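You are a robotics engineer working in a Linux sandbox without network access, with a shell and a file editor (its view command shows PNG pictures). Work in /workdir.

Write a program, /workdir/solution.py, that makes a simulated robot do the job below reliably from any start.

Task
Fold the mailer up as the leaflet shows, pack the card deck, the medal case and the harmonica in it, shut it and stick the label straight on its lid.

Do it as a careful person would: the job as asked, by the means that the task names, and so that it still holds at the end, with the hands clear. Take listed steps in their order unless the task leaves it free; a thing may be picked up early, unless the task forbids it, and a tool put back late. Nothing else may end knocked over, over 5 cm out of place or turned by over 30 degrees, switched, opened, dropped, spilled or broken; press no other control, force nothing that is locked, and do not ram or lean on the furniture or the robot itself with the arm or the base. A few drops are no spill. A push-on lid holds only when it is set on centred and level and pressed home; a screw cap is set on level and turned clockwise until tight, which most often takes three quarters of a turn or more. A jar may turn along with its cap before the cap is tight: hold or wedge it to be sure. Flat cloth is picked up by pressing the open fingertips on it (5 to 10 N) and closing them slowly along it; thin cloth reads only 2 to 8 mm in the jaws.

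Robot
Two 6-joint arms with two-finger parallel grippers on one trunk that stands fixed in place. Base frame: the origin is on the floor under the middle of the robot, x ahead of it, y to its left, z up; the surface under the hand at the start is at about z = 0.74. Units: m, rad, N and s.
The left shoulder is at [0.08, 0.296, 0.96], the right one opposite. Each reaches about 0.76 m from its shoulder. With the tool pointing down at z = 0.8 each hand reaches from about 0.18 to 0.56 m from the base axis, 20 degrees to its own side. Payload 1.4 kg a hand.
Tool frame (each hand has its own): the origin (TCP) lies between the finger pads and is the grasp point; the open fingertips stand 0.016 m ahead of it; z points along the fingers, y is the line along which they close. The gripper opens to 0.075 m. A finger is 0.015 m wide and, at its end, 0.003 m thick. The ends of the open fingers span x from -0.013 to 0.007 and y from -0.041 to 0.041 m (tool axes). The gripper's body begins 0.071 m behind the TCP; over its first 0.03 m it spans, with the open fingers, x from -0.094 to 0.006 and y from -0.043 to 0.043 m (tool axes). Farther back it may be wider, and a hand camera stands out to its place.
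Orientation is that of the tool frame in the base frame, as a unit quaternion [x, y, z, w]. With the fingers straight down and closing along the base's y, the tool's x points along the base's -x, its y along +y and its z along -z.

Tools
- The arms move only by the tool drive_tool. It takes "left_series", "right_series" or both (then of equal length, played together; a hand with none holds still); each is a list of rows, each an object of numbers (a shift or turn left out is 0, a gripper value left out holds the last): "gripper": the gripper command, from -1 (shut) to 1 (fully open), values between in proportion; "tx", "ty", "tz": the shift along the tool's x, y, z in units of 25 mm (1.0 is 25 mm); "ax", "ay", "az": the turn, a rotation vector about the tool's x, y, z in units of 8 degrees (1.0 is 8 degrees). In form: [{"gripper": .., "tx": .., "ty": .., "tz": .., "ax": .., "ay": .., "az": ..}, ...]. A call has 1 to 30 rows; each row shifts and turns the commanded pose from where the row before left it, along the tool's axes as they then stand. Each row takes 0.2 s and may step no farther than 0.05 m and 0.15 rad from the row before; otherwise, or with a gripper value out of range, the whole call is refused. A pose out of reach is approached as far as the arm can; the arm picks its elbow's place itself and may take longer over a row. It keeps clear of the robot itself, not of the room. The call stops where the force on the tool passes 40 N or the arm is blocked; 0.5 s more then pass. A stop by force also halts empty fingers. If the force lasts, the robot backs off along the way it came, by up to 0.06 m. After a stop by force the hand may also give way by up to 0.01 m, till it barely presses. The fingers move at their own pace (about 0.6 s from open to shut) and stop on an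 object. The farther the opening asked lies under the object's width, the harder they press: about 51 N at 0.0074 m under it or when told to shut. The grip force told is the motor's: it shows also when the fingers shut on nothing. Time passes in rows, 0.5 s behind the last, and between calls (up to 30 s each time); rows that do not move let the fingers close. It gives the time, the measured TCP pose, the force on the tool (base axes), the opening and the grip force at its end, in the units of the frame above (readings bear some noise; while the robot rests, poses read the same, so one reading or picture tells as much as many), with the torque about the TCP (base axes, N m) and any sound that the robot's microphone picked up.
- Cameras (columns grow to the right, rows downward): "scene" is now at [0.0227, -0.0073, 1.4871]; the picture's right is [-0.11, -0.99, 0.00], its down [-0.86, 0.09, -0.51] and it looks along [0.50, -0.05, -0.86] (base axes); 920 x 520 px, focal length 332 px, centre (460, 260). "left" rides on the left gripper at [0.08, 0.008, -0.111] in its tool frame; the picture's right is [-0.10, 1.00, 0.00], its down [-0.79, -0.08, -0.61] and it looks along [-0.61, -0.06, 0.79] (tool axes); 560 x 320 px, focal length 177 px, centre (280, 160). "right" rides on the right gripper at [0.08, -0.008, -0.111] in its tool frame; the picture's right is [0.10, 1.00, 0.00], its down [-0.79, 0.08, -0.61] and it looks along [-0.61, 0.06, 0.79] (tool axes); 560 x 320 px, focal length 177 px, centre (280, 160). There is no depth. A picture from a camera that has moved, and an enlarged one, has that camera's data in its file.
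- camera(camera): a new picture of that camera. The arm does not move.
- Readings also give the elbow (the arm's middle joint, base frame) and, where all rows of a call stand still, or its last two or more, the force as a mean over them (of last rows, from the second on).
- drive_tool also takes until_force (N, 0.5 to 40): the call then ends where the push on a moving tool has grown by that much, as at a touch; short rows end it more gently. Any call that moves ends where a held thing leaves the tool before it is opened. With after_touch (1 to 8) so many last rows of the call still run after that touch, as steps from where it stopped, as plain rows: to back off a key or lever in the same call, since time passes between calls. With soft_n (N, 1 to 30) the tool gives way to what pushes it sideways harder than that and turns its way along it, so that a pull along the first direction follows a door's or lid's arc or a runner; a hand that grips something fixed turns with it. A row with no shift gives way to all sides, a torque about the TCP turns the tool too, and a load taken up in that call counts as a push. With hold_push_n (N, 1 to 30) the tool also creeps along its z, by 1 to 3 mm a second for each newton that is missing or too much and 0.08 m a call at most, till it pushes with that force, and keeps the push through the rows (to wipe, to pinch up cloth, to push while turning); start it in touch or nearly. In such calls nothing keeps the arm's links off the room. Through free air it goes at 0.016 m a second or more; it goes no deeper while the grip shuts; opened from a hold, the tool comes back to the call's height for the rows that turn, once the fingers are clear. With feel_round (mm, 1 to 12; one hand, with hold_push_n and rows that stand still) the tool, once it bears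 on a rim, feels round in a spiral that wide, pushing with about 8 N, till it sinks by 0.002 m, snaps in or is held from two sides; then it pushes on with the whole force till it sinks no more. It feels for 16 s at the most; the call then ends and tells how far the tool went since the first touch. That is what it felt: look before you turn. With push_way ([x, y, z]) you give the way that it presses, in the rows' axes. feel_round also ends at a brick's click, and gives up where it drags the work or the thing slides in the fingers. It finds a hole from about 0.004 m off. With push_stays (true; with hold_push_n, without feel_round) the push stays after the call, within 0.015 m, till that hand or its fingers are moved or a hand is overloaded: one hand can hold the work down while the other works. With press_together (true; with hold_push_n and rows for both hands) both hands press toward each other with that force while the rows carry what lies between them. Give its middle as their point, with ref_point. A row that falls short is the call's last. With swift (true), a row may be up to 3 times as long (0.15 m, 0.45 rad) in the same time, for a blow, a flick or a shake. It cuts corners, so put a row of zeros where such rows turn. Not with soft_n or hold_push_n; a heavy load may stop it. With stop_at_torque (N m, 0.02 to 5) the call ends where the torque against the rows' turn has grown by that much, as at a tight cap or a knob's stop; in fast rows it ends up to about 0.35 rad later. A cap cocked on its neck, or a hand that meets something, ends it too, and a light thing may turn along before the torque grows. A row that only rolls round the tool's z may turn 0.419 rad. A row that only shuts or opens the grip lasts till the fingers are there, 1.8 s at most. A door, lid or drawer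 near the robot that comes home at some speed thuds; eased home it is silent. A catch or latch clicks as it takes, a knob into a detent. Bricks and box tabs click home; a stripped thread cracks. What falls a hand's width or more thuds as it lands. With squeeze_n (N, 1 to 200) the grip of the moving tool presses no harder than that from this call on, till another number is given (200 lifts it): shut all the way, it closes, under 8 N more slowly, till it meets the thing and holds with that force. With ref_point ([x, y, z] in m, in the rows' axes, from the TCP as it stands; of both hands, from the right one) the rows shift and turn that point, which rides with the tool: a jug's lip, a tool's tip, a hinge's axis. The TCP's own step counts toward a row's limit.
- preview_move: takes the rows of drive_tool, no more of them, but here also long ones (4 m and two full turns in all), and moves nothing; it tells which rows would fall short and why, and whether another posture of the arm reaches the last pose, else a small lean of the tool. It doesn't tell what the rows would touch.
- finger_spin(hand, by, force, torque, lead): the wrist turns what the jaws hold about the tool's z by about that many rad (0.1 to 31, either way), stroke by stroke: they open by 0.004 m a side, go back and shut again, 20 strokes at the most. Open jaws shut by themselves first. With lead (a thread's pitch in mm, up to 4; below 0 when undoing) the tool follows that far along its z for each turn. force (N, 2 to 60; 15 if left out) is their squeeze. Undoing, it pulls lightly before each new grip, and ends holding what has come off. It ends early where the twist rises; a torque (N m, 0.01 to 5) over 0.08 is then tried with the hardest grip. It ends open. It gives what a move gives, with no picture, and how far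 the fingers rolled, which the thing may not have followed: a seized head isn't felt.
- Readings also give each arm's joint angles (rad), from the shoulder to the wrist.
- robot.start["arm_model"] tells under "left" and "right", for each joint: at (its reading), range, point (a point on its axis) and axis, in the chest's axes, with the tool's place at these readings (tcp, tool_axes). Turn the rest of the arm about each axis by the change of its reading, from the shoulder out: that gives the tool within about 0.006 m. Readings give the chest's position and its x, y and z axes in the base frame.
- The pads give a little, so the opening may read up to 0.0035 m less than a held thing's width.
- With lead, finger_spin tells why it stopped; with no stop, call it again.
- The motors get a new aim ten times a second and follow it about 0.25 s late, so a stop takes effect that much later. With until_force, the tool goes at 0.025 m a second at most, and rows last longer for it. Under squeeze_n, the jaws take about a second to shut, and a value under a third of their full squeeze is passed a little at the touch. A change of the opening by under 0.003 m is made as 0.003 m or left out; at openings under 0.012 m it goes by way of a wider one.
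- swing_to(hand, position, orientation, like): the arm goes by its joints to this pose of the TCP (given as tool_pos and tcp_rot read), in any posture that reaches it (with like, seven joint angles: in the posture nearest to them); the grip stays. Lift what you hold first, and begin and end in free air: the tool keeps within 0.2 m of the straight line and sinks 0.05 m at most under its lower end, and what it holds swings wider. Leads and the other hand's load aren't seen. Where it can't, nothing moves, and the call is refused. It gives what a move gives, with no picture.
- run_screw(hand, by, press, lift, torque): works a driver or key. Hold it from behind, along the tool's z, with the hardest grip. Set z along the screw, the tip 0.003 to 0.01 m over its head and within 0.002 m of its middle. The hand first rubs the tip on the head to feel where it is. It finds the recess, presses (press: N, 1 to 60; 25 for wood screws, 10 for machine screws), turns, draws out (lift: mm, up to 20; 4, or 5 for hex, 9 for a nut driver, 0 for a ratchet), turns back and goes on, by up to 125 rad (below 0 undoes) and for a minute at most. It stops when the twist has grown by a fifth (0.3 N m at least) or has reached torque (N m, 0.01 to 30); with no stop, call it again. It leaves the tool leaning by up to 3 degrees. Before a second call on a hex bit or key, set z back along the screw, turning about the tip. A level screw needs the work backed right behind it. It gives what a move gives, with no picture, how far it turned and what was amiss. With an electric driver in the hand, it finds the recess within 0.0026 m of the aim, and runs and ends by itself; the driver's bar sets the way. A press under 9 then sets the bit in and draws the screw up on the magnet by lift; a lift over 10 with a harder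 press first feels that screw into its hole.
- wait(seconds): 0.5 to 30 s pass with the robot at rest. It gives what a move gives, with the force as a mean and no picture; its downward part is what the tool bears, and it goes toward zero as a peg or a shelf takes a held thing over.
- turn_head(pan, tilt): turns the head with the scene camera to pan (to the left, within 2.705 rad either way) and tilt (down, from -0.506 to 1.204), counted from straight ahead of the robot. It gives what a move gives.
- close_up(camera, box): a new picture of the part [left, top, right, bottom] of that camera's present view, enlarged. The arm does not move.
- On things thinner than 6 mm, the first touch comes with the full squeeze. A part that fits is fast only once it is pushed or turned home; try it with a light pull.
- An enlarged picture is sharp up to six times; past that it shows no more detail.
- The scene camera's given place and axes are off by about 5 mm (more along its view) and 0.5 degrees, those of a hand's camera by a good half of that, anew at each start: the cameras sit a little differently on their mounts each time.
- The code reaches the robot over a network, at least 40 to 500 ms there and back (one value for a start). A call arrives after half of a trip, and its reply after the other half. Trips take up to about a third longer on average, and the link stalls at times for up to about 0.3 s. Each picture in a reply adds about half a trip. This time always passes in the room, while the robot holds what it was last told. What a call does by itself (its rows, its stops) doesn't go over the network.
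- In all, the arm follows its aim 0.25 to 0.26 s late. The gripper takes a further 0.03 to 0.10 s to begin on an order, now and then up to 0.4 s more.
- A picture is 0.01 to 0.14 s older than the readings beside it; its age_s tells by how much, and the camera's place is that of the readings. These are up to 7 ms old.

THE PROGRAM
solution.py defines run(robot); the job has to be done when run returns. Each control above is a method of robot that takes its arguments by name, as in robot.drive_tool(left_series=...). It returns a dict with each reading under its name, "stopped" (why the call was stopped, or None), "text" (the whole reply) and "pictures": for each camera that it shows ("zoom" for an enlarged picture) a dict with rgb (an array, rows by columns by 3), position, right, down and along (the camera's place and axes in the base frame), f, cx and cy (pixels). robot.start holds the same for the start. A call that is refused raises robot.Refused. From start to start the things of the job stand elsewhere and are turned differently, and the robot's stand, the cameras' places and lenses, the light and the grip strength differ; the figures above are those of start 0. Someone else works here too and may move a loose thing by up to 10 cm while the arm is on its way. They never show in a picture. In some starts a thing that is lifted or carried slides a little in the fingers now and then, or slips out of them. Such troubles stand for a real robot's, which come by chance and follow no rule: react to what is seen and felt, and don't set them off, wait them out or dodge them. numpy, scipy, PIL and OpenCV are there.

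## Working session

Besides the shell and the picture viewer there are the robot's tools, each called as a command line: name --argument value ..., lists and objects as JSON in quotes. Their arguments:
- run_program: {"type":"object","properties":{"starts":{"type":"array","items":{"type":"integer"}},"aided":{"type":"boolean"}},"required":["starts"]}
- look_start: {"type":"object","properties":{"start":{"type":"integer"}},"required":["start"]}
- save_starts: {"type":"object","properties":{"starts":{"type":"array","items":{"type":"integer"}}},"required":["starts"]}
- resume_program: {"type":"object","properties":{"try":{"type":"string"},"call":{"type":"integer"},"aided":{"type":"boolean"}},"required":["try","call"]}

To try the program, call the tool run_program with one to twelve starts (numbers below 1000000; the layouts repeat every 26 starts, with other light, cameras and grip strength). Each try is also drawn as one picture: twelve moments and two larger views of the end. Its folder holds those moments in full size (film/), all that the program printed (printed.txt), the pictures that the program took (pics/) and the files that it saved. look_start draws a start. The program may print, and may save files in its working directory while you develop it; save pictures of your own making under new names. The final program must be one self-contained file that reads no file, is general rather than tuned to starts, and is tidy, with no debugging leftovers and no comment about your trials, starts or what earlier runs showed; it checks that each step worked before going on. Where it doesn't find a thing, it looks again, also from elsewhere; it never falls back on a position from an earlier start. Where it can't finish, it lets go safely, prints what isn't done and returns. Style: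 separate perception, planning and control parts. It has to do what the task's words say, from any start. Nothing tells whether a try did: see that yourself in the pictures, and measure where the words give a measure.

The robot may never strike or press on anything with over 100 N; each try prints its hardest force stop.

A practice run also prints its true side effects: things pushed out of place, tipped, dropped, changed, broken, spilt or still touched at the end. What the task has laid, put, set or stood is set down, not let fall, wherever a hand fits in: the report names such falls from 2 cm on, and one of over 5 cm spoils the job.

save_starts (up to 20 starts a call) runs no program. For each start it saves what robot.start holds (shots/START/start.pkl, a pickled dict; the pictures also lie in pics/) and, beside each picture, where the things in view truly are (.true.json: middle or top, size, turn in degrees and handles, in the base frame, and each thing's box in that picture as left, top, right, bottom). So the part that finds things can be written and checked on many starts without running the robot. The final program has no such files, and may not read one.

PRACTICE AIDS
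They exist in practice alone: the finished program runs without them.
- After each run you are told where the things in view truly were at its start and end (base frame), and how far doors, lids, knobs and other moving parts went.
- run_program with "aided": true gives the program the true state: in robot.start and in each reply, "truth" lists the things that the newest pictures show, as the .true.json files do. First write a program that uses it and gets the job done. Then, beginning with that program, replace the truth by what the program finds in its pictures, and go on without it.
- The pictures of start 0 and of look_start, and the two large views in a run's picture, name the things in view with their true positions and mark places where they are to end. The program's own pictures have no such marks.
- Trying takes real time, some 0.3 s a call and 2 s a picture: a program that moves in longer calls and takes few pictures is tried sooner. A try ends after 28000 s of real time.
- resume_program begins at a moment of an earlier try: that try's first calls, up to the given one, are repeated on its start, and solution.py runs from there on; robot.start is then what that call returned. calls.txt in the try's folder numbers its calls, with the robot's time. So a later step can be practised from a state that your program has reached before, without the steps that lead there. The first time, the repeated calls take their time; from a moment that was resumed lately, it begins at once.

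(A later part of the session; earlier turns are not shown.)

resume_program --try "046_start12" --call 194 --aided true

```text
start 12: the program ran to its end; ended at 535 s after 21 calls; force stops 0; side effects: none; picture: runs/047_start12/film.png
truly, at the start (base frame, m): mailer middle [0.41, 0.033, 0.741], turned -87.0 degrees; card deck middle [0.47, 0.441, 0.748], turned -139.0 degrees; mailer inside top [0.414, 0.033, 0.743], turned -87.0 degrees; medal case middle [0.597, 0.334, 0.748], turned -174.0 degrees; harmonica middle [0.296, -0.266, 0.748], turned -151.0 degrees; label middle [0.524, -0.319, 0.815], turned -88.0 degrees; mailer left front ear middle [0.31, 0.15, 0.741], turned to -0.0 degrees (shut 90.0, open 0.0); mailer left wall top middle [0.402, 0.208, 0.741], turned to 0.0 degrees (shut 90.0, open 0.0); mailer left inner wall middle [0.4, 0.247, 0.741], turned to 0.0 degrees (shut 90.0, open 0.0); mailer left outer wall middle [0.403, 0.168, 0.741], turned to -0.0 degrees (shut 90.0, open 0.0); mailer right front ear middle [0.321, -0.093, 0.741], turned to -0.0 degrees (shut 90.0, open 0.0); mailer front wall middle [0.315, 0.029, 0.741], turned to -0.0 degrees (shut 90.0, open 0.0); mailer left back ear middle [0.498, 0.159, 0.741], turned to 0.0 degrees (shut 90.0, open 0.0); mailer right outer wall middle [0.416, -0.102, 0.741], turned to -0.0 degrees (shut 90.0, open 0.0); mailer right wall top middle [0.418, -0.142, 0.741], turned to 0.0 degrees (shut 90.0, open 0.0); mailer back wall middle [0.505, 0.037, 0.741], turned to -0.0 degrees (shut 90.0, open 0.0)
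truly, at the end (base frame, m): mailer middle [0.401, 0.056, 0.741], turned -96.0 degrees; card deck middle [0.47, 0.441, 0.748], turned -139.0 degrees; mailer inside top [0.405, 0.056, 0.743], turned -96.0 degrees; medal case middle [0.597, 0.334, 0.748], turned -174.0 degrees; harmonica middle [0.296, -0.266, 0.748], turned -151.0 degrees; label middle [0.524, -0.319, 0.815], turned -88.0 degrees; mailer right back ear middle [0.446, -0.071, 0.777], turned to 2.4 degrees (shut 90.0, open 0.0); mailer left wall top middle [0.41, 0.151, 0.814], turned to 90.8 degrees (shut 90.0, open 0.0); mailer left lid wing middle [0.472, 0.164, 0.872], turned to 0.2 degrees (shut 90.0, open 0.0); mailer right lid wing middle [0.449, -0.064, 0.872], turned to -0.0 degrees (shut 90.0, open 0.0); mailer left inner wall middle [0.41, 0.147, 0.778], turned to 88.6 degrees (shut 90.0, open 0.0); mailer left outer wall middle [0.41, 0.154, 0.778], turned to 89.6 degrees (shut 90.0, open 0.0); mailer left front ear middle [0.376, 0.154, 0.778], turned to 89.6 degrees (shut 90.0, open 0.0); mailer right outer wall middle [0.387, -0.078, 0.742], turned to 0.0 degrees (shut 90.0, open 0.0); mailer left back ear middle [0.442, 0.147, 0.777], turned to 89.5 degrees (shut 90.0, open 0.0); mailer lid middle [0.461, 0.05, 0.872], turned to -0.9 degrees (shut 90.0, open 0.0)
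truly, parts that move: mailer left front ear turns from 90 (shut) to 0 (open) degrees: -0 at the start, -0 to 90 on the way, 89.6 at the end; mailer left wall top turns from 90 (shut) to 0 (open) degrees: 0 at the start, 0 to 91.8 on the way, 90.8 at the end; mailer left inner wall turns from 90 (shut) to 0 (open) degrees: 0 at the start, 0 to 108.6 on the way, 88.6 at the end; mailer left outer wall turns from 90 (shut) to 0 (open) degrees: -0 at the start, -0 to 90.3 on the way, 89.6 at the end; mailer right front ear turns from 90 (shut) to 0 (open) degrees: -0 at the start, -0 to -0 on the way, -0 at the end; mailer front wall turns from 90 (shut) to 0 (open) degrees: -0 at the start, -0 to 90 on the way, 83.2 at the end; mailer left back ear turns from 90 (shut) to 0 (open) degrees: 0 at the start, 0 to 90 on the way, 89.5 at the end; mailer right outer wall turns from 90 (shut) to 0 (open) degrees: -0 at the start, -0.2 to 0.3 on the way, 0 at the end
```

```bash
cd /workdir; dev/lg | cut -c1-410 | sed "s/'//g"
```

```text
/workdir/runs/047_start12
  LOOK 196 lifted 0.405 0.056 -93.0 tilt 0 {FW: 83.3, BW: 83.6, LID: -1.7, LFE: 89.5, LBE: 89.5, LOW: 89.7, LWT: 76.7, LIW: 102.6, RBE: 2.4}
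dict_keys([stopped, text, time, left_tool_pos, left_tcp_rot, left_contact_force, left_wrist_torque, left_width, left_grip_force, left_joint angles, left_elbow, right_tool_pos, right_tcp_rot, right_contact_force, right_wrist_torque, right_width, right_grip_force, right_joint angles, right_elbow, chest position, chest axes, head pan, tilt, 7.22 times; it has an f, 
time: 490.2
left_tool_pos: [0.4024, 0.1487, 0.8545]
left_tcp_rot: [0.035, 0.933, 0.014, 0.358]
left_contact_force: [-0.3, -0.8, -2.4]
left_wrist_torque: [-0.01, -0.07, 0.01]
left_width: 0.03
left_grip_force: 0.2
left_joint angles: [0.531, 0.157, 0.0, 2.316, 0.007, 1.916, 0.335]
left_elbow: [0.1131, 0.2688, 1.2214]
right_tool_pos: [0.4951, -0.0827, 0.8034]
right_tcp_rot: [-0.055, 0.871, 0.483, -0.066]
right_contact_force: [0.4, 0.3, 0.5]
right_wrist_torque: [-0.02, -0.03, 0.01]
right_width: 0.0
right_grip_force: 43.0
right_joint angles: [0.168, 1.304, 0.0, 0.78, 1.11, 0.553, 0.012]
right_elbow: [0.331, -0.2542, 1.03]
left joints allow a turn about the tools z of: [2.443, -1.745]
chest position: [-0.0001, -0.0, 0.96]
chest axes: [[1.0, 0.0, 0.0], [0.0, 1.0, 0.0], [0.0, 0.0, 1.0]]
head pan, tilt: [0.051, 1.073]
199            l at=[-92.4  -4.1  73. ] miss=[-1.1  4.1  4. ] F=[-0.3 -0.6 -6.2] Fr=[ 0.9  0.  -7.9] w=0.0
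  LOOK 200 down 0.405 0.056 -93.0 tilt 0 {FW: 83.3, BW: 83.6, LID: -1.7, LFE: 89.5, LBE: 89.5, LOW: 89.7, LWT: 77.6, LIW: 101.8, RBE: 2.4}
   TEXT 201 heard: click, click
201            l at=[-92.3  -4.9  71.9] miss=[-1.2  4.9  5.1] F=[ -0.4  -0.5 -13.3] Fr=[ -0.3   0.3 -15.2] w=0.0
  LOOK 202 down 0.405 0.056 -93.0 tilt 0 {FW: 85.1, BW: 84.6, LID: -2.9, LFE: 89.5, LBE: 89.5, LOW: 89.7, LWT: 80.3, LIW: 99.0, RBE: 2.4}
203            l at=[-91.7  -8.5  69.3] miss=[-1.8  8.5  7.7] F=[ -0.7  -0.8 -19.1] Fr=[  0.1  -1.  -19.3] w=0.0
  LOOK 204 down 0.405 0.056 -93.0 tilt 0 {FW: 88.0, BW: 88.3, LID: -1.8, LFE: 90.0, LBE: 90.0, LOW: 90.3, LWT: 87.5, LIW: 92.9, RBE: 2.4}
207            r at=[106.5  51.3  51.5] miss=[ 3.5  6.8 -0.5] F=[ 0.9 -1.4  0.3] Fr=[-0.1  5.9 -2.8] w=0.0
  LOOK 208 pushed 0.4 0.056 -95.0 tilt 0 {FW: 89.6, BW: 89.5, LFE: 89.6, LBE: 89.5, LOW: 89.7, LWT: 87.6, LIW: 92.7, RBE: 4.2}
209            l at=[-92.2  -5.8  69.4] miss=[-1.7  7.5  7.6] F=[ -0.7  -0.9 -19.1] Fr=[  0.4   0.3 -21. ] w=0.0
  LOOK 210 down 0.4 0.056 -95.0 tilt 0 {FW: 89.7, BW: 89.5, LFE: 90.0, LBE: 90.0, LOW: 90.3, LWT: 89.9, LIW: 90.5, RBE: 4.0}
  LOOK 212 waited 0.4 0.056 -95.0 tilt 0 {FW: 89.6, BW: 89.5, LFE: 90.0, LBE: 90.0, LOW: 90.3, LWT: 91.4, LIW: 88.9, RBE: 3.9}
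  LOOK 215 off 0.401 0.056 -96.0 tilt 0 {FW: 86.8, BW: 90.0, LFE: 89.6, LBE: 89.5, LOW: 89.6, LWT: 90.8, LIW: 88.6, RBE: 2.4}
CHECKPOINT side 215
```

```bash
cd /workdir && ls -la . src dev exp
```

```text
.:
total 128
drwxr-xr-x  9 agent agent  4096 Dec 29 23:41 .
drwxr-xr-x 22 root  root   4096 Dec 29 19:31 ..
drwxr-xr-x  2 agent agent  4096 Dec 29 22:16 dev
drwxr-xr-x  2 agent agent  4096 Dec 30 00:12 exp
drwxr-xr-x  2 agent agent  4096 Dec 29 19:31 pics
drwxr-xr-x 47 agent agent  4096 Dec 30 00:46 runs
drwxr-xr-x 28 agent agent  4096 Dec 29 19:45 shots
-rw-r--r--  1 agent agent 83244 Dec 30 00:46 solution.py
drwxr-xr-x  2 agent agent  4096 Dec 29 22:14 src
drwxr-xr-x  3 agent agent  4096 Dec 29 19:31 start0

dev:
total 41940
drwxr-xr-x 2 agent agent     4096 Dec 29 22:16 .
drwxr-xr-x 9 agent agent     4096 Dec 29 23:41 ..
-rw-r--r-- 1 agent agent      522 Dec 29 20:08 armm.py
-rw-r--r-- 1 agent agent      794 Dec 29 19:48 base0.py
-rw-r--r-- 1 agent agent    19325 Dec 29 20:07 cal.pkl
-rw-r--r-- 1 agent agent     3976 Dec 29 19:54 cal0.py
-rw-r--r-- 1 agent agent     1629 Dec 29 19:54 cal1.py
-rw-r--r-- 1 agent agent      460 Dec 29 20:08 cal12.py
-rw-r--r-- 1 agent agent      463 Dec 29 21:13 cal12n.py
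-rw-r--r-- 1 agent agent     2842 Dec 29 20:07 cal2.py
-rw-r--r-- 1 agent agent     1557 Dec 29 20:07 cal3.py
-rw-r--r-- 1 agent agent     2572 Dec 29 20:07 cal4.py
-rw-r--r-- 1 agent agent     1025 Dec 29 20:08 cal5.py
-rw-r--r-- 1 agent agent     2958 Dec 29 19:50 ctl0.py
-rw-r--r-- 1 agent agent     3238 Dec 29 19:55 ctl1.py
-rw-r--r-- 1 agent agent     2823 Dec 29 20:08 ctl2.py
-rw-r--r-- 1 agent agent     1571 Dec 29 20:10 dry.py
-rw-r--r-- 1 agent agent     1603 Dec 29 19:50 e1.py
-rw-r--r-- 1 agent agent     1417 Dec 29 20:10 e2.py
-rw-r--r-- 1 agent agent     1622 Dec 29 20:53 e3.py
-rw-r--r-- 1 agent agent     1666 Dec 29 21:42 fake.py
-rw-r--r-- 1 agent agent     7722 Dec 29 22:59 h.py
-rw-r--r-- 1 agent agent     2206 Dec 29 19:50 kin.py
-rw-r--r-- 1 agent agent     1271 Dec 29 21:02 lay.py
-rwxr-xr-x 1 agent agent      151 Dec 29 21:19 lg
-rw-r--r-- 1 agent agent      235 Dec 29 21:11 lib.py
-rw-r--r-- 1 agent agent  4024076 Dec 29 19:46 m0.png
-rw-r--r-- 1 agent agent  4041262 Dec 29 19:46 m12.png
-rw-r--r-- 1 agent agent  4265217 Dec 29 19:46 m18.png
-rw-r--r-- 1 agent agent  1344651 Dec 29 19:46 m24.png
-rw-r--r-- 1 agent agent  3922527 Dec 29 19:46 m6.png
-rwxr-xr-x 1 agent agent      740 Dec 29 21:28 mk
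-rw-r--r-- 1 agent agent      101 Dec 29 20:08 mk.sh
-rw-r--r-- 1 agent agent 23525503 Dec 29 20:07 obs.pkl
-rw-r--r-- 1 agent agent     3330 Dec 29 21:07 p1.py
-rw-r--r-- 1 agent agent      753 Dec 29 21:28 q1.py
-rw-r--r-- 1 agent agent      563 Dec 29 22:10 q2.py
-rw-r--r-- 1 agent agent      957 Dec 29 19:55 sheet.py
-rw-r--r-- 1 agent agent     2650 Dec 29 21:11 sph.py
-rw-r--r-- 1 agent agent   491829 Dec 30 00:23 t.png
-rw-r--r-- 1 agent agent     1424 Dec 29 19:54 t.py
-rw-r--r-- 1 agent agent  1150251 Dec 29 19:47 t2.png
-rw-r--r-- 1 agent agent     1373 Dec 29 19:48 u.py

exp:
total 96
drwxr-xr-x 2 agent agent  4096 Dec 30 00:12 .
drwxr-xr-x 9 agent agent  4096 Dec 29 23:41 ..
-rw-r--r-- 1 agent agent  1661 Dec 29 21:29 back1.py
-rw-r--r-- 1 agent agent  2509 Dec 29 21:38 back2.py
-rw-r--r-- 1 agent agent  2252 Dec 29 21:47 back3.py
-rw-r--r-- 1 agent agent  1520 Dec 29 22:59 creep.py
-rw-r--r-- 1 agent agent   895 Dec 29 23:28 ear1.py
-rw-r--r-- 1 agent agent  1716 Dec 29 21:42 flick1.py
-rw-r--r-- 1 agent agent  1304 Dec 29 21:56 flick2.py
-rw-r--r-- 1 agent agent  1841 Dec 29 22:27 flick3.py
-rw-r--r-- 1 agent agent  1496 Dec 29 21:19 front1.py
-rw-r--r-- 1 agent agent 30219 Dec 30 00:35 prim.py
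-rw-r--r-- 1 agent agent   214 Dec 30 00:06 side1.py
-rw-r--r-- 1 agent agent  1055 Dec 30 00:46 side2.py
-rw-r--r-- 1 agent agent   363 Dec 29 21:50 walls0.py
-rw-r--r-- 1 agent agent  1031 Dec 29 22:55 walls1.py
-rw-r--r-- 1 agent agent  1586 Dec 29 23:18 walls2.py

src:
total 48
drwxr-xr-x 2 agent agent  4096 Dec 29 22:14 .
drwxr-xr-x 9 agent agent  4096 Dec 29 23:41 ..
-rw-r--r-- 1 agent agent  1946 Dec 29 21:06 a_geo.py
-rw-r--r-- 1 agent agent  8162 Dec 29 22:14 b_arm.py
-rw-r--r-- 1 agent agent  5204 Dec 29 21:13 c_mailer.py
-rw-r--r-- 1 agent agent 10582 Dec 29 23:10 e_plan.py
-rw-r--r-- 1 agent agent  6903 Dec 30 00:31 f_control.py
```

```bash
cd /workdir && wc -l src/* exp/* dev/h.py && cat src/a_geo.py src/b_arm.py src/c_mailer.py
```

```text
   66 src/a_geo.py
  158 src/b_arm.py
  120 src/c_mailer.py
  210 src/e_plan.py
  153 src/f_control.py
   24 exp/back1.py
   35 exp/back2.py
   31 exp/back3.py
   13 exp/creep.py
   10 exp/ear1.py
   20 exp/flick1.py
   16 exp/flick2.py
   18 exp/flick3.py
   20 exp/front1.py
  363 exp/prim.py
    5 exp/side1.py
   12 exp/side2.py
    5 exp/walls0.py
   10 exp/walls1.py
   16 exp/walls2.py
  125 dev/h.py
 1430 total
import numpy as np
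import cv2
from scipy.ndimage import map_coordinates
from scipy.optimize import least_squares
from scipy.spatial.transform import Rotation

# ======================================================================
# Geometry
# ======================================================================

EX, EY, EZ = np.eye(3)
SIDES = ("left", "right")
TABLE_Z = 0.74


def unit(v):
    v = np.asarray(v, float)
    return v / np.maximum(np.linalg.norm(v, axis=-1, keepdims=True), 1e-12)


def dot(a, b):
    return np.sum(a * b, axis=-1)


def rotation(vector):
    """Rotation matrix of a rotation vector (rad); also for a stack of them."""
    return Rotation.from_rotvec(vector).as_matrix()


def rotation_vector(matrix):
    return Rotation.from_matrix(matrix).as_rotvec()


def turned(axis, degrees):
    """Matrix of a turn about a unit axis."""
    x, y, z = axis
    cross = np.array([[0, -z, y], [z, 0, -x], [-y, x, 0]], float)
    angle = np.radians(degrees)
    return np.eye(3) + np.sin(angle) * cross + (1 - np.cos(angle)) * cross @ cross


def frame(axes=np.eye(3), origin=(0, 0, 0)):
    """Homogeneous transform; axes and origin may be stacks."""
    axes, origin = np.asarray(axes, float), np.asarray(origin, float)
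    result = np.zeros(np.broadcast_shapes(axes.shape[:-2], origin.shape[:-1]) + (4, 4))
    result[..., :3, :3] = axes
    result[..., :3, 3] = origin
    result[..., 3, 3] = 1
    return result


def inverse(T):
    axes = np.swapaxes(T[..., :3, :3], -1, -2)
    return frame(axes, -(axes @ T[..., :3, 3:])[..., 0])


def place(T, points):
    """Points given in the frame T, in the frame that T is given in."""
    points = np.asarray(points, float)
    if points.ndim == 1:
        return T[..., :3, :3] @ points + T[..., :3, 3]
    return points @ np.swapaxes(T[..., :3, :3], -1, -2) + T[..., None, :3, 3]


def wrap(degrees, period=360):
    return (degrees + period / 2) % period - period / 2


# ======================================================================
# Model of an arm
# ======================================================================

UPPER_ARM, FOREARM, FOREARM_OFFSET, WRIST_LINK = 0.264, 0.245, 0.060, 0.074
SHOULDER_OFFSET = 0.020
TCP_FROM_WRIST = np.array([0.044, 0.0, 0.1664])
USED_JOINTS = [0, 1, 3, 4, 5, 6]
LINK_MASSES = (1.47, 0.98, 0.47, 0.40, 0.60)
JOINT_STIFFNESS = np.array([80.0, 80.0, 80.0, 10.0, 10.0, 10.0])
JOINT_LAG = np.array([0.0025, 0.005, 0.003, 0.002, 0.004, 0.0035])
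TIP = np.array([0.001, 0.0, 0.016])
WIDE_OPEN = 0.075

# Spread of an arm's errors: joint zeros, tilt and shift of its foot, shift and turn of its camera, sag.
ERROR_SPREAD = np.repeat([0.04, 0.04, 0.012, 0.005, 0.003, 0.005, 0.003, 0.003], 3)


def capsule_spheres(capsules):
    """Rows (link, x, y, z, radius) that fill capsules given as (link, end, end, radius)."""
    rows = []
    for link, a, b, radius in capsules:
        count = int(np.ceil(np.linalg.norm(np.subtract(a, b)) / max(radius, 0.008))) + 1
        rows += [(link, *centre, radius) for centre in np.linspace(a, b, count)]
    return np.array(rows)


BODY_SPHERES = capsule_spheres(
    [(5, (x, -0.029, -0.086), (x, 0.029, -0.086), 0.018) for x in (-0.078, -0.055, -0.033, -0.010)]
    + [(5, (-0.01, 0, -0.115), (0.07, 0, -0.118), 0.010), (5, (0.087, 0, -0.12), (0.087, 0, -0.12), 0.021),
       (4, (0, 0, 0), (0, 0, 0.06), 0.034), (3, (-0.04, 0, 0.074), (-0.066, 0, 0.074), 0.039),
       (3, (-0.04, 0, 0.03), (-0.05, 0, 0.06), 0.027), (3, (0, -0.02, 0), (0, 0.02, 0), 0.034),
       (2, (-0.055, 0, 0.02), (-0.06, 0, 0.22), 0.037), (2, (0, -0.02, 0), (0, 0.02, 0), 0.042),
       (1, (0, 0, 0.12), (0, 0, 0.24), 0.04)])

# A finger is a wedge: by height z, the far end of its slanted edge and its half thickness.
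FINGER_SPHERES = capsule_spheres(
    [(5, (0.006 - r, r, z), (far + r, r, z), r) for z, far, r in (
        (0.0145, -0.005, 0.0015), (0.008, -0.012, 0.0025), (0.0, -0.020, 0.0037), (-0.01, -0.030, 0.0052),
        (-0.021, -0.041, 0.0068), (-0.034, -0.054, 0.0087), (-0.047, -0.073, 0.0105), (-0.06, -0.094, 0.0125))])


class Arm:
    """Kinematics of one arm. Joint angles and poses may be stacks."""

    def __init__(self, start, side):
        self.side = side
        model = start["arm_model"][side]
        self.limits = np.array(model["range"])[USED_JOINTS]
        points = np.array(model["point"]) + start["chest position"]
        self.base = np.array([points[0][0], points[0][1], points[1][2]])
        self.errors = np.zeros(len(ERROR_SPREAD))

    def links(self, q):
        """Frames of the turret, upper arm, forearm, wrist link, wrist and tool."""
        q = np.asarray(q, float)
        zero = np.zeros_like(q[..., 0])
        out = np.stack([np.cos(q[..., 0]), -np.sin(q[..., 0]), zero], -1)
        across = np.stack([np.sin(q[..., 0]), np.cos(q[..., 0]), zero], -1)

        def pitched(angle):
            c, s = np.cos(angle)[..., None], np.sin(angle)[..., None]
            return out * c - EZ * s, out * s + EZ * c

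        def axes(x, y, z):
            return np.stack([x, y, z], -1)

        x2, z2 = pitched(q[..., 1])
        x3, z3 = pitched(q[..., 1] + q[..., 2])
        x4, z4 = pitched(q[..., 1] + q[..., 2] + q[..., 3])
        shoulder = self.base + SHOULDER_OFFSET * out
        elbow = shoulder + UPPER_ARM * z2
        knuckle = elbow + FOREARM * z3 - FOREARM_OFFSET * x3
        wrist = knuckle + WRIST_LINK * z4
        c5, s5, c6, s6 = (f(q[..., j, None]) for j in (4, 5) for f in (np.cos, np.sin))
        z5, y5 = z4 * s5 - across * c5, across * s5 + z4 * c5
        tool = axes(x4 * c6 - y5 * s6, x4 * s6 + y5 * c6, z5)
        all_axes = [axes(out, across, EZ + 0 * out), axes(x2, across, z2), axes(x3, across, z3),
                    axes(x4, across, z4), axes(x4, y5, z5), tool]
        origins = [self.base + 0 * out, shoulder, elbow, knuckle, wrist, wrist + tool @ TCP_FROM_WRIST]
        return frame(np.stack(all_axes, -3), np.stack(origins, -2))

    def tool(self, q):
        return self.links(q)[..., 5, :, :]

    def solve(self, T):
        """Joint angles for tool poses, and how far inside its limits the arm then is (rad)."""
        x, z = T[..., :3, 0], T[..., :3, 2]
        wrist = T[..., :3, 3] - T[..., :3, :3] @ TCP_FROM_WRIST - self.base
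        q1 = -np.arctan2(wrist[..., 1], wrist[..., 0])
        out = np.stack([np.cos(q1), -np.sin(q1), 0 * q1], -1)
        across = np.stack([np.sin(q1), np.cos(q1), 0 * q1], -1)
        pitch = np.arctan2(dot(z, out), z[..., 2]) % (2 * np.pi)
        q5 = np.arccos(np.clip(-dot(z, across), -1, 1))
        x4 = out * np.cos(pitch)[..., None] - EZ * np.sin(pitch)[..., None]
        q6 = np.arctan2(-dot(x, np.cross(z, x4)), dot(x, x4))
        r = dot(wrist, out) - SHOULDER_OFFSET - WRIST_LINK * np.sin(pitch)
        h = wrist[..., 2] - WRIST_LINK * np.cos(pitch)
        lower = np.hypot(FOREARM, FOREARM_OFFSET)
        cosine = (r * r + h * h - UPPER_ARM ** 2 - lower ** 2) / (2 * UPPER_ARM * lower)
        bend = np.arccos(np.clip(cosine, -1, 1))
        q2 = np.arctan2(r, h) - np.arctan2(lower * np.sin(bend), UPPER_ARM + lower * np.cos(bend))
        q3 = bend + np.arctan2(FOREARM_OFFSET, FOREARM)
        q = np.stack([q1, q2, q3, pitch - q2 - q3, q5, q6], -1)
        slack = np.minimum(q - self.limits[:, 0], self.limits[:, 1] - q).min(-1)
        return q, np.minimum(slack, (0.985 - cosine) * 2)

    def jacobian(self, q, point=(0, 0, 0)):
        """Rates of a tool point's place and of the tool's turn, by joint."""
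        L = self.links(q)
        axes = np.stack([-L[..., 0, :3, 2], L[..., 1, :3, 1], L[..., 2, :3, 1], L[..., 3, :3, 1],
                         -L[..., 4, :3, 0], -L[..., 5, :3, 2]], -2)
        arms = place(L[..., 5, :, :], point)[..., None, :] - L[..., :3, 3][..., [0, 1, 2, 3, 4, 4], :]
        return np.swapaxes(np.concatenate([np.cross(axes, arms), axes], -1), -1, -2)

    def weight_torques(self, q):
        """Torque of the arm's own weight on each joint (N m)."""
        L = self.links(q)
        origins = L[..., :3, 3]
        centres = [(origins[..., 1, :] + origins[..., 2, :]) / 2, (origins[..., 2, :] + origins[..., 3, :]) / 2,
                   (origins[..., 3, :] + origins[..., 4, :]) / 2, origins[..., 4, :],
                   place(L[..., 5, :, :], [-0.04, 0, -0.1])]
        axes = [L[..., 1, :3, 1], L[..., 2, :3, 1], L[..., 3, :3, 1], -L[..., 4, :3, 0], -L[..., 5, :3, 2]]
        torques = np.zeros(np.shape(q))
        for j, pivot in enumerate((1, 2, 3, 4, 4)):
            for mass, centre in zip(LINK_MASSES[j:], centres[j:]):
                lever = centre - origins[..., pivot, :]
                torques[..., j + 1] += 9.81 * mass * dot(np.cross(lever, -EZ), axes[j])
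        return torques

    def mount(self, errors):
        """How the arm's foot truly stands, against where it is said to stand."""
        tilt = rotation(errors[6:9])
        return frame(tilt, self.base + errors[9:12] - tilt @ self.base)

    def true_links(self, q, errors=None):
        errors = self.errors if errors is None else errors
        bent = q + errors[:6] + errors[18:24] * self.weight_torques(q)
        return self.mount(errors) @ self.links(bent)

    def true_tool(self, q, errors=None):
        return self.true_links(q, errors)[..., 5, :, :]

    def reach(self, T):
        """Motor angles that truly bring the tool to T, and the slack to the limits."""
        bent, stretch = self.solve(inverse(self.mount(self.errors)) @ T)
        q = bent - self.errors[:6] - self.errors[18:24] * self.weight_torques(bent)
        stretch = np.minimum(stretch, self.solve(self.tool(q))[1])
        return q, stretch

    def spheres(self, q, opening):
        """Centres and radii of spheres that cover the arm; the fingers' come first."""
        fingers = np.concatenate([(FINGER_SPHERES + [0, 0, opening / 2, 0, 0]) * [1, 1, s, 1, 1] for s in (1, -1)])
        table = np.concatenate([fingers, BODY_SPHERES])
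        L = self.true_links(q)[..., table[:, 0].astype(int), :, :]
        return (L[..., :3, :3] @ table[:, 1:4, None])[..., 0] + L[..., :3, 3], table[:, 4]


# ======================================================================
# Model of the mailer and of the room
# ======================================================================

CARD = 0.003
SIGN = {"left": -1, "right": 1}
OTHER = {"left": "right", "right": "left"}


class Panel:
    """A convex piece of the blank, in the flat blank's axes: x right, y toward the lid, z up."""

    def __init__(self, corners, parent=None, hinge=(0, 0), outward=(1, 0)):
        corners = np.array(corners, float)
        if cv2.contourArea(corners.astype(np.float32), oriented=True) < 0:
            corners = corners[::-1]
        self.corners = np.c_[corners, np.zeros(len(corners))]
        self.normals = unit(np.cross(np.roll(self.corners, -1, 0) - self.corners, EZ))
        self.parent = parent
        self.hinge = np.array([*hinge, 0.0])
        self.outward = np.array([*outward, 0.0])
        self.axis = np.cross(self.outward, EZ)

    def outside(self, points):
        """How far points lie outside the outline, seen along the panel's normal."""
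        return (points @ self.normals.T - dot(self.corners, self.normals)).max(-1)


def blank_panels():
    def both_ways(half):
        return half + [(-x, y) for x, y in half[::-1]]

    panels = {
        "base": Panel(both_ways([(0.0983, -0.059), (0.0983, 0.059)])),
        "front wall": Panel(both_ways([(0.095, -0.1315), (0.095, -0.059)]), "base", (0, -0.059), (0, -1)),
        "back wall": Panel(both_ways([(0.095, 0.059), (0.095, 0.132)]), "base", (0, 0.059), (0, 1)),
        "lid": Panel(both_ways([(0.0868, 0.132), (0.0868, 0.2469)]), "back wall", (0, 0.132), (0, 1)),
        "tuck flap": Panel(both_ways([(0.0822, 0.2469), (0.0822, 0.2935), (0.0763, 0.3076), (0.0622, 0.3135)]),
                           "lid", (0, 0.2469), (0, 1))}
    ear = [(0.095, 0.0625), (0.146, 0.0625), (0.149, 0.0655), (0.149, 0.115), (0.123, 0.128), (0.095, 0.130)]
    wing = [(0.0868, 0.1335), (0.105, 0.137), (0.120, 0.146), (0.136, 0.163), (0.150, 0.183), (0.150, 0.2175),
            (0.0868, 0.240)]

    def strip(near, far, near_half, far_half):
        return [(near, -near_half), (far, -far_half), (far, far_half), (near, near_half)]

    for side, s in SIGN.items():
        for name, corners, parent, hinge in (
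                ("front ear", [(x, -y) for x, y in ear], "front wall", 0.095),
                ("back ear", ear, "back wall", 0.095),
                ("lid wing", wing, "lid", 0.0868),
                ("outer wall", strip(0.0983, 0.1713, 0.0605, 0.0605), "base", 0.0983),
                ("wall top", strip(0.1713, 0.1782, 0.0565, 0.0565), side + " outer wall", 0.1713),
                ("inner wall", strip(0.1782, 0.2487, 0.0565, 0.054), side + " wall top", 0.1782)):
            panels[f"{side} {name}"] = Panel([(s * x, y) for x, y in corners], parent, (s * hinge, 0), (s, 0))
    return panels


PANELS = blank_panels()
CREASES = [name for name in PANELS if name != "base"]


class Mailer:
    """Where the mailer lies and how far each crease is folded (degrees)."""

    def __init__(self, x, y, yaw, angles=None):
        self.x, self.y, self.yaw = x, y, yaw
        self.angles = dict(angles or dict.fromkeys(CREASES, 0.0))
        self.pose = frame(turned(EZ, yaw), (x, y, TABLE_Z + CARD / 2))

    def folded(self, angles):
        return Mailer(self.x, self.y, self.yaw, {**self.angles, **angles})

    def moved(self, x, y, yaw):
        return Mailer(x, y, yaw, self.angles)

    def frames(self):
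        """For each panel, the transform from the flat blank's axes to the room."""
        frames = {"base": self.pose}
        for name in CREASES:
            panel = PANELS[name]
            fold = turned(panel.axis, self.angles[name])
            frames[name] = frames[panel.parent] @ frame(fold, panel.hinge - fold @ panel.hinge)
        return frames

    def point(self, x, y, z):
        return place(self.pose, [x, y, z])

    def way(self, x, y, z):
        return self.pose[:3, :3] @ unit([x, y, z])

    def distance(self, points, skip=()):
        """Distance of points from the card."""
        nearest = np.full(points.shape[:-1], np.inf)
        for name, T in self.frames().items():
            if name not in skip:
                local = (points - T[:3, 3]) @ T[:3, :3]
                across = np.abs(local[..., 2]) - CARD / 2
                along = PANELS[name].outside(local)
                gap = np.hypot(np.maximum(across, 0), np.maximum(along, 0)) + np.minimum(np.maximum(across, along), 0)
                nearest = np.minimum(nearest, gap)
        return nearest


class Block:
    """An upright box: an item, the feeder, the leaflet's stand, the robot's platform."""

    def __init__(self, centre, yaw, size):
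        self.centre, self.yaw, self.size = np.array(centre, float), yaw, np.array(size, float)
        self.pose = frame(turned(EZ, yaw), self.centre)

    def distance(self, points):
        beyond = np.abs((points - self.centre) @ self.pose[:3, :3]) - self.size / 2
        return np.linalg.norm(np.maximum(beyond, 0), axis=-1) + np.minimum(beyond.max(-1), 0)


PLATFORM = Block((-0.05, 0, 0.885), 0, (0.41, 0.84, 0.045))
TRUNK = Block((-0.03, 0, 1.1), 0, (0.18, 0.14, 0.9))
```

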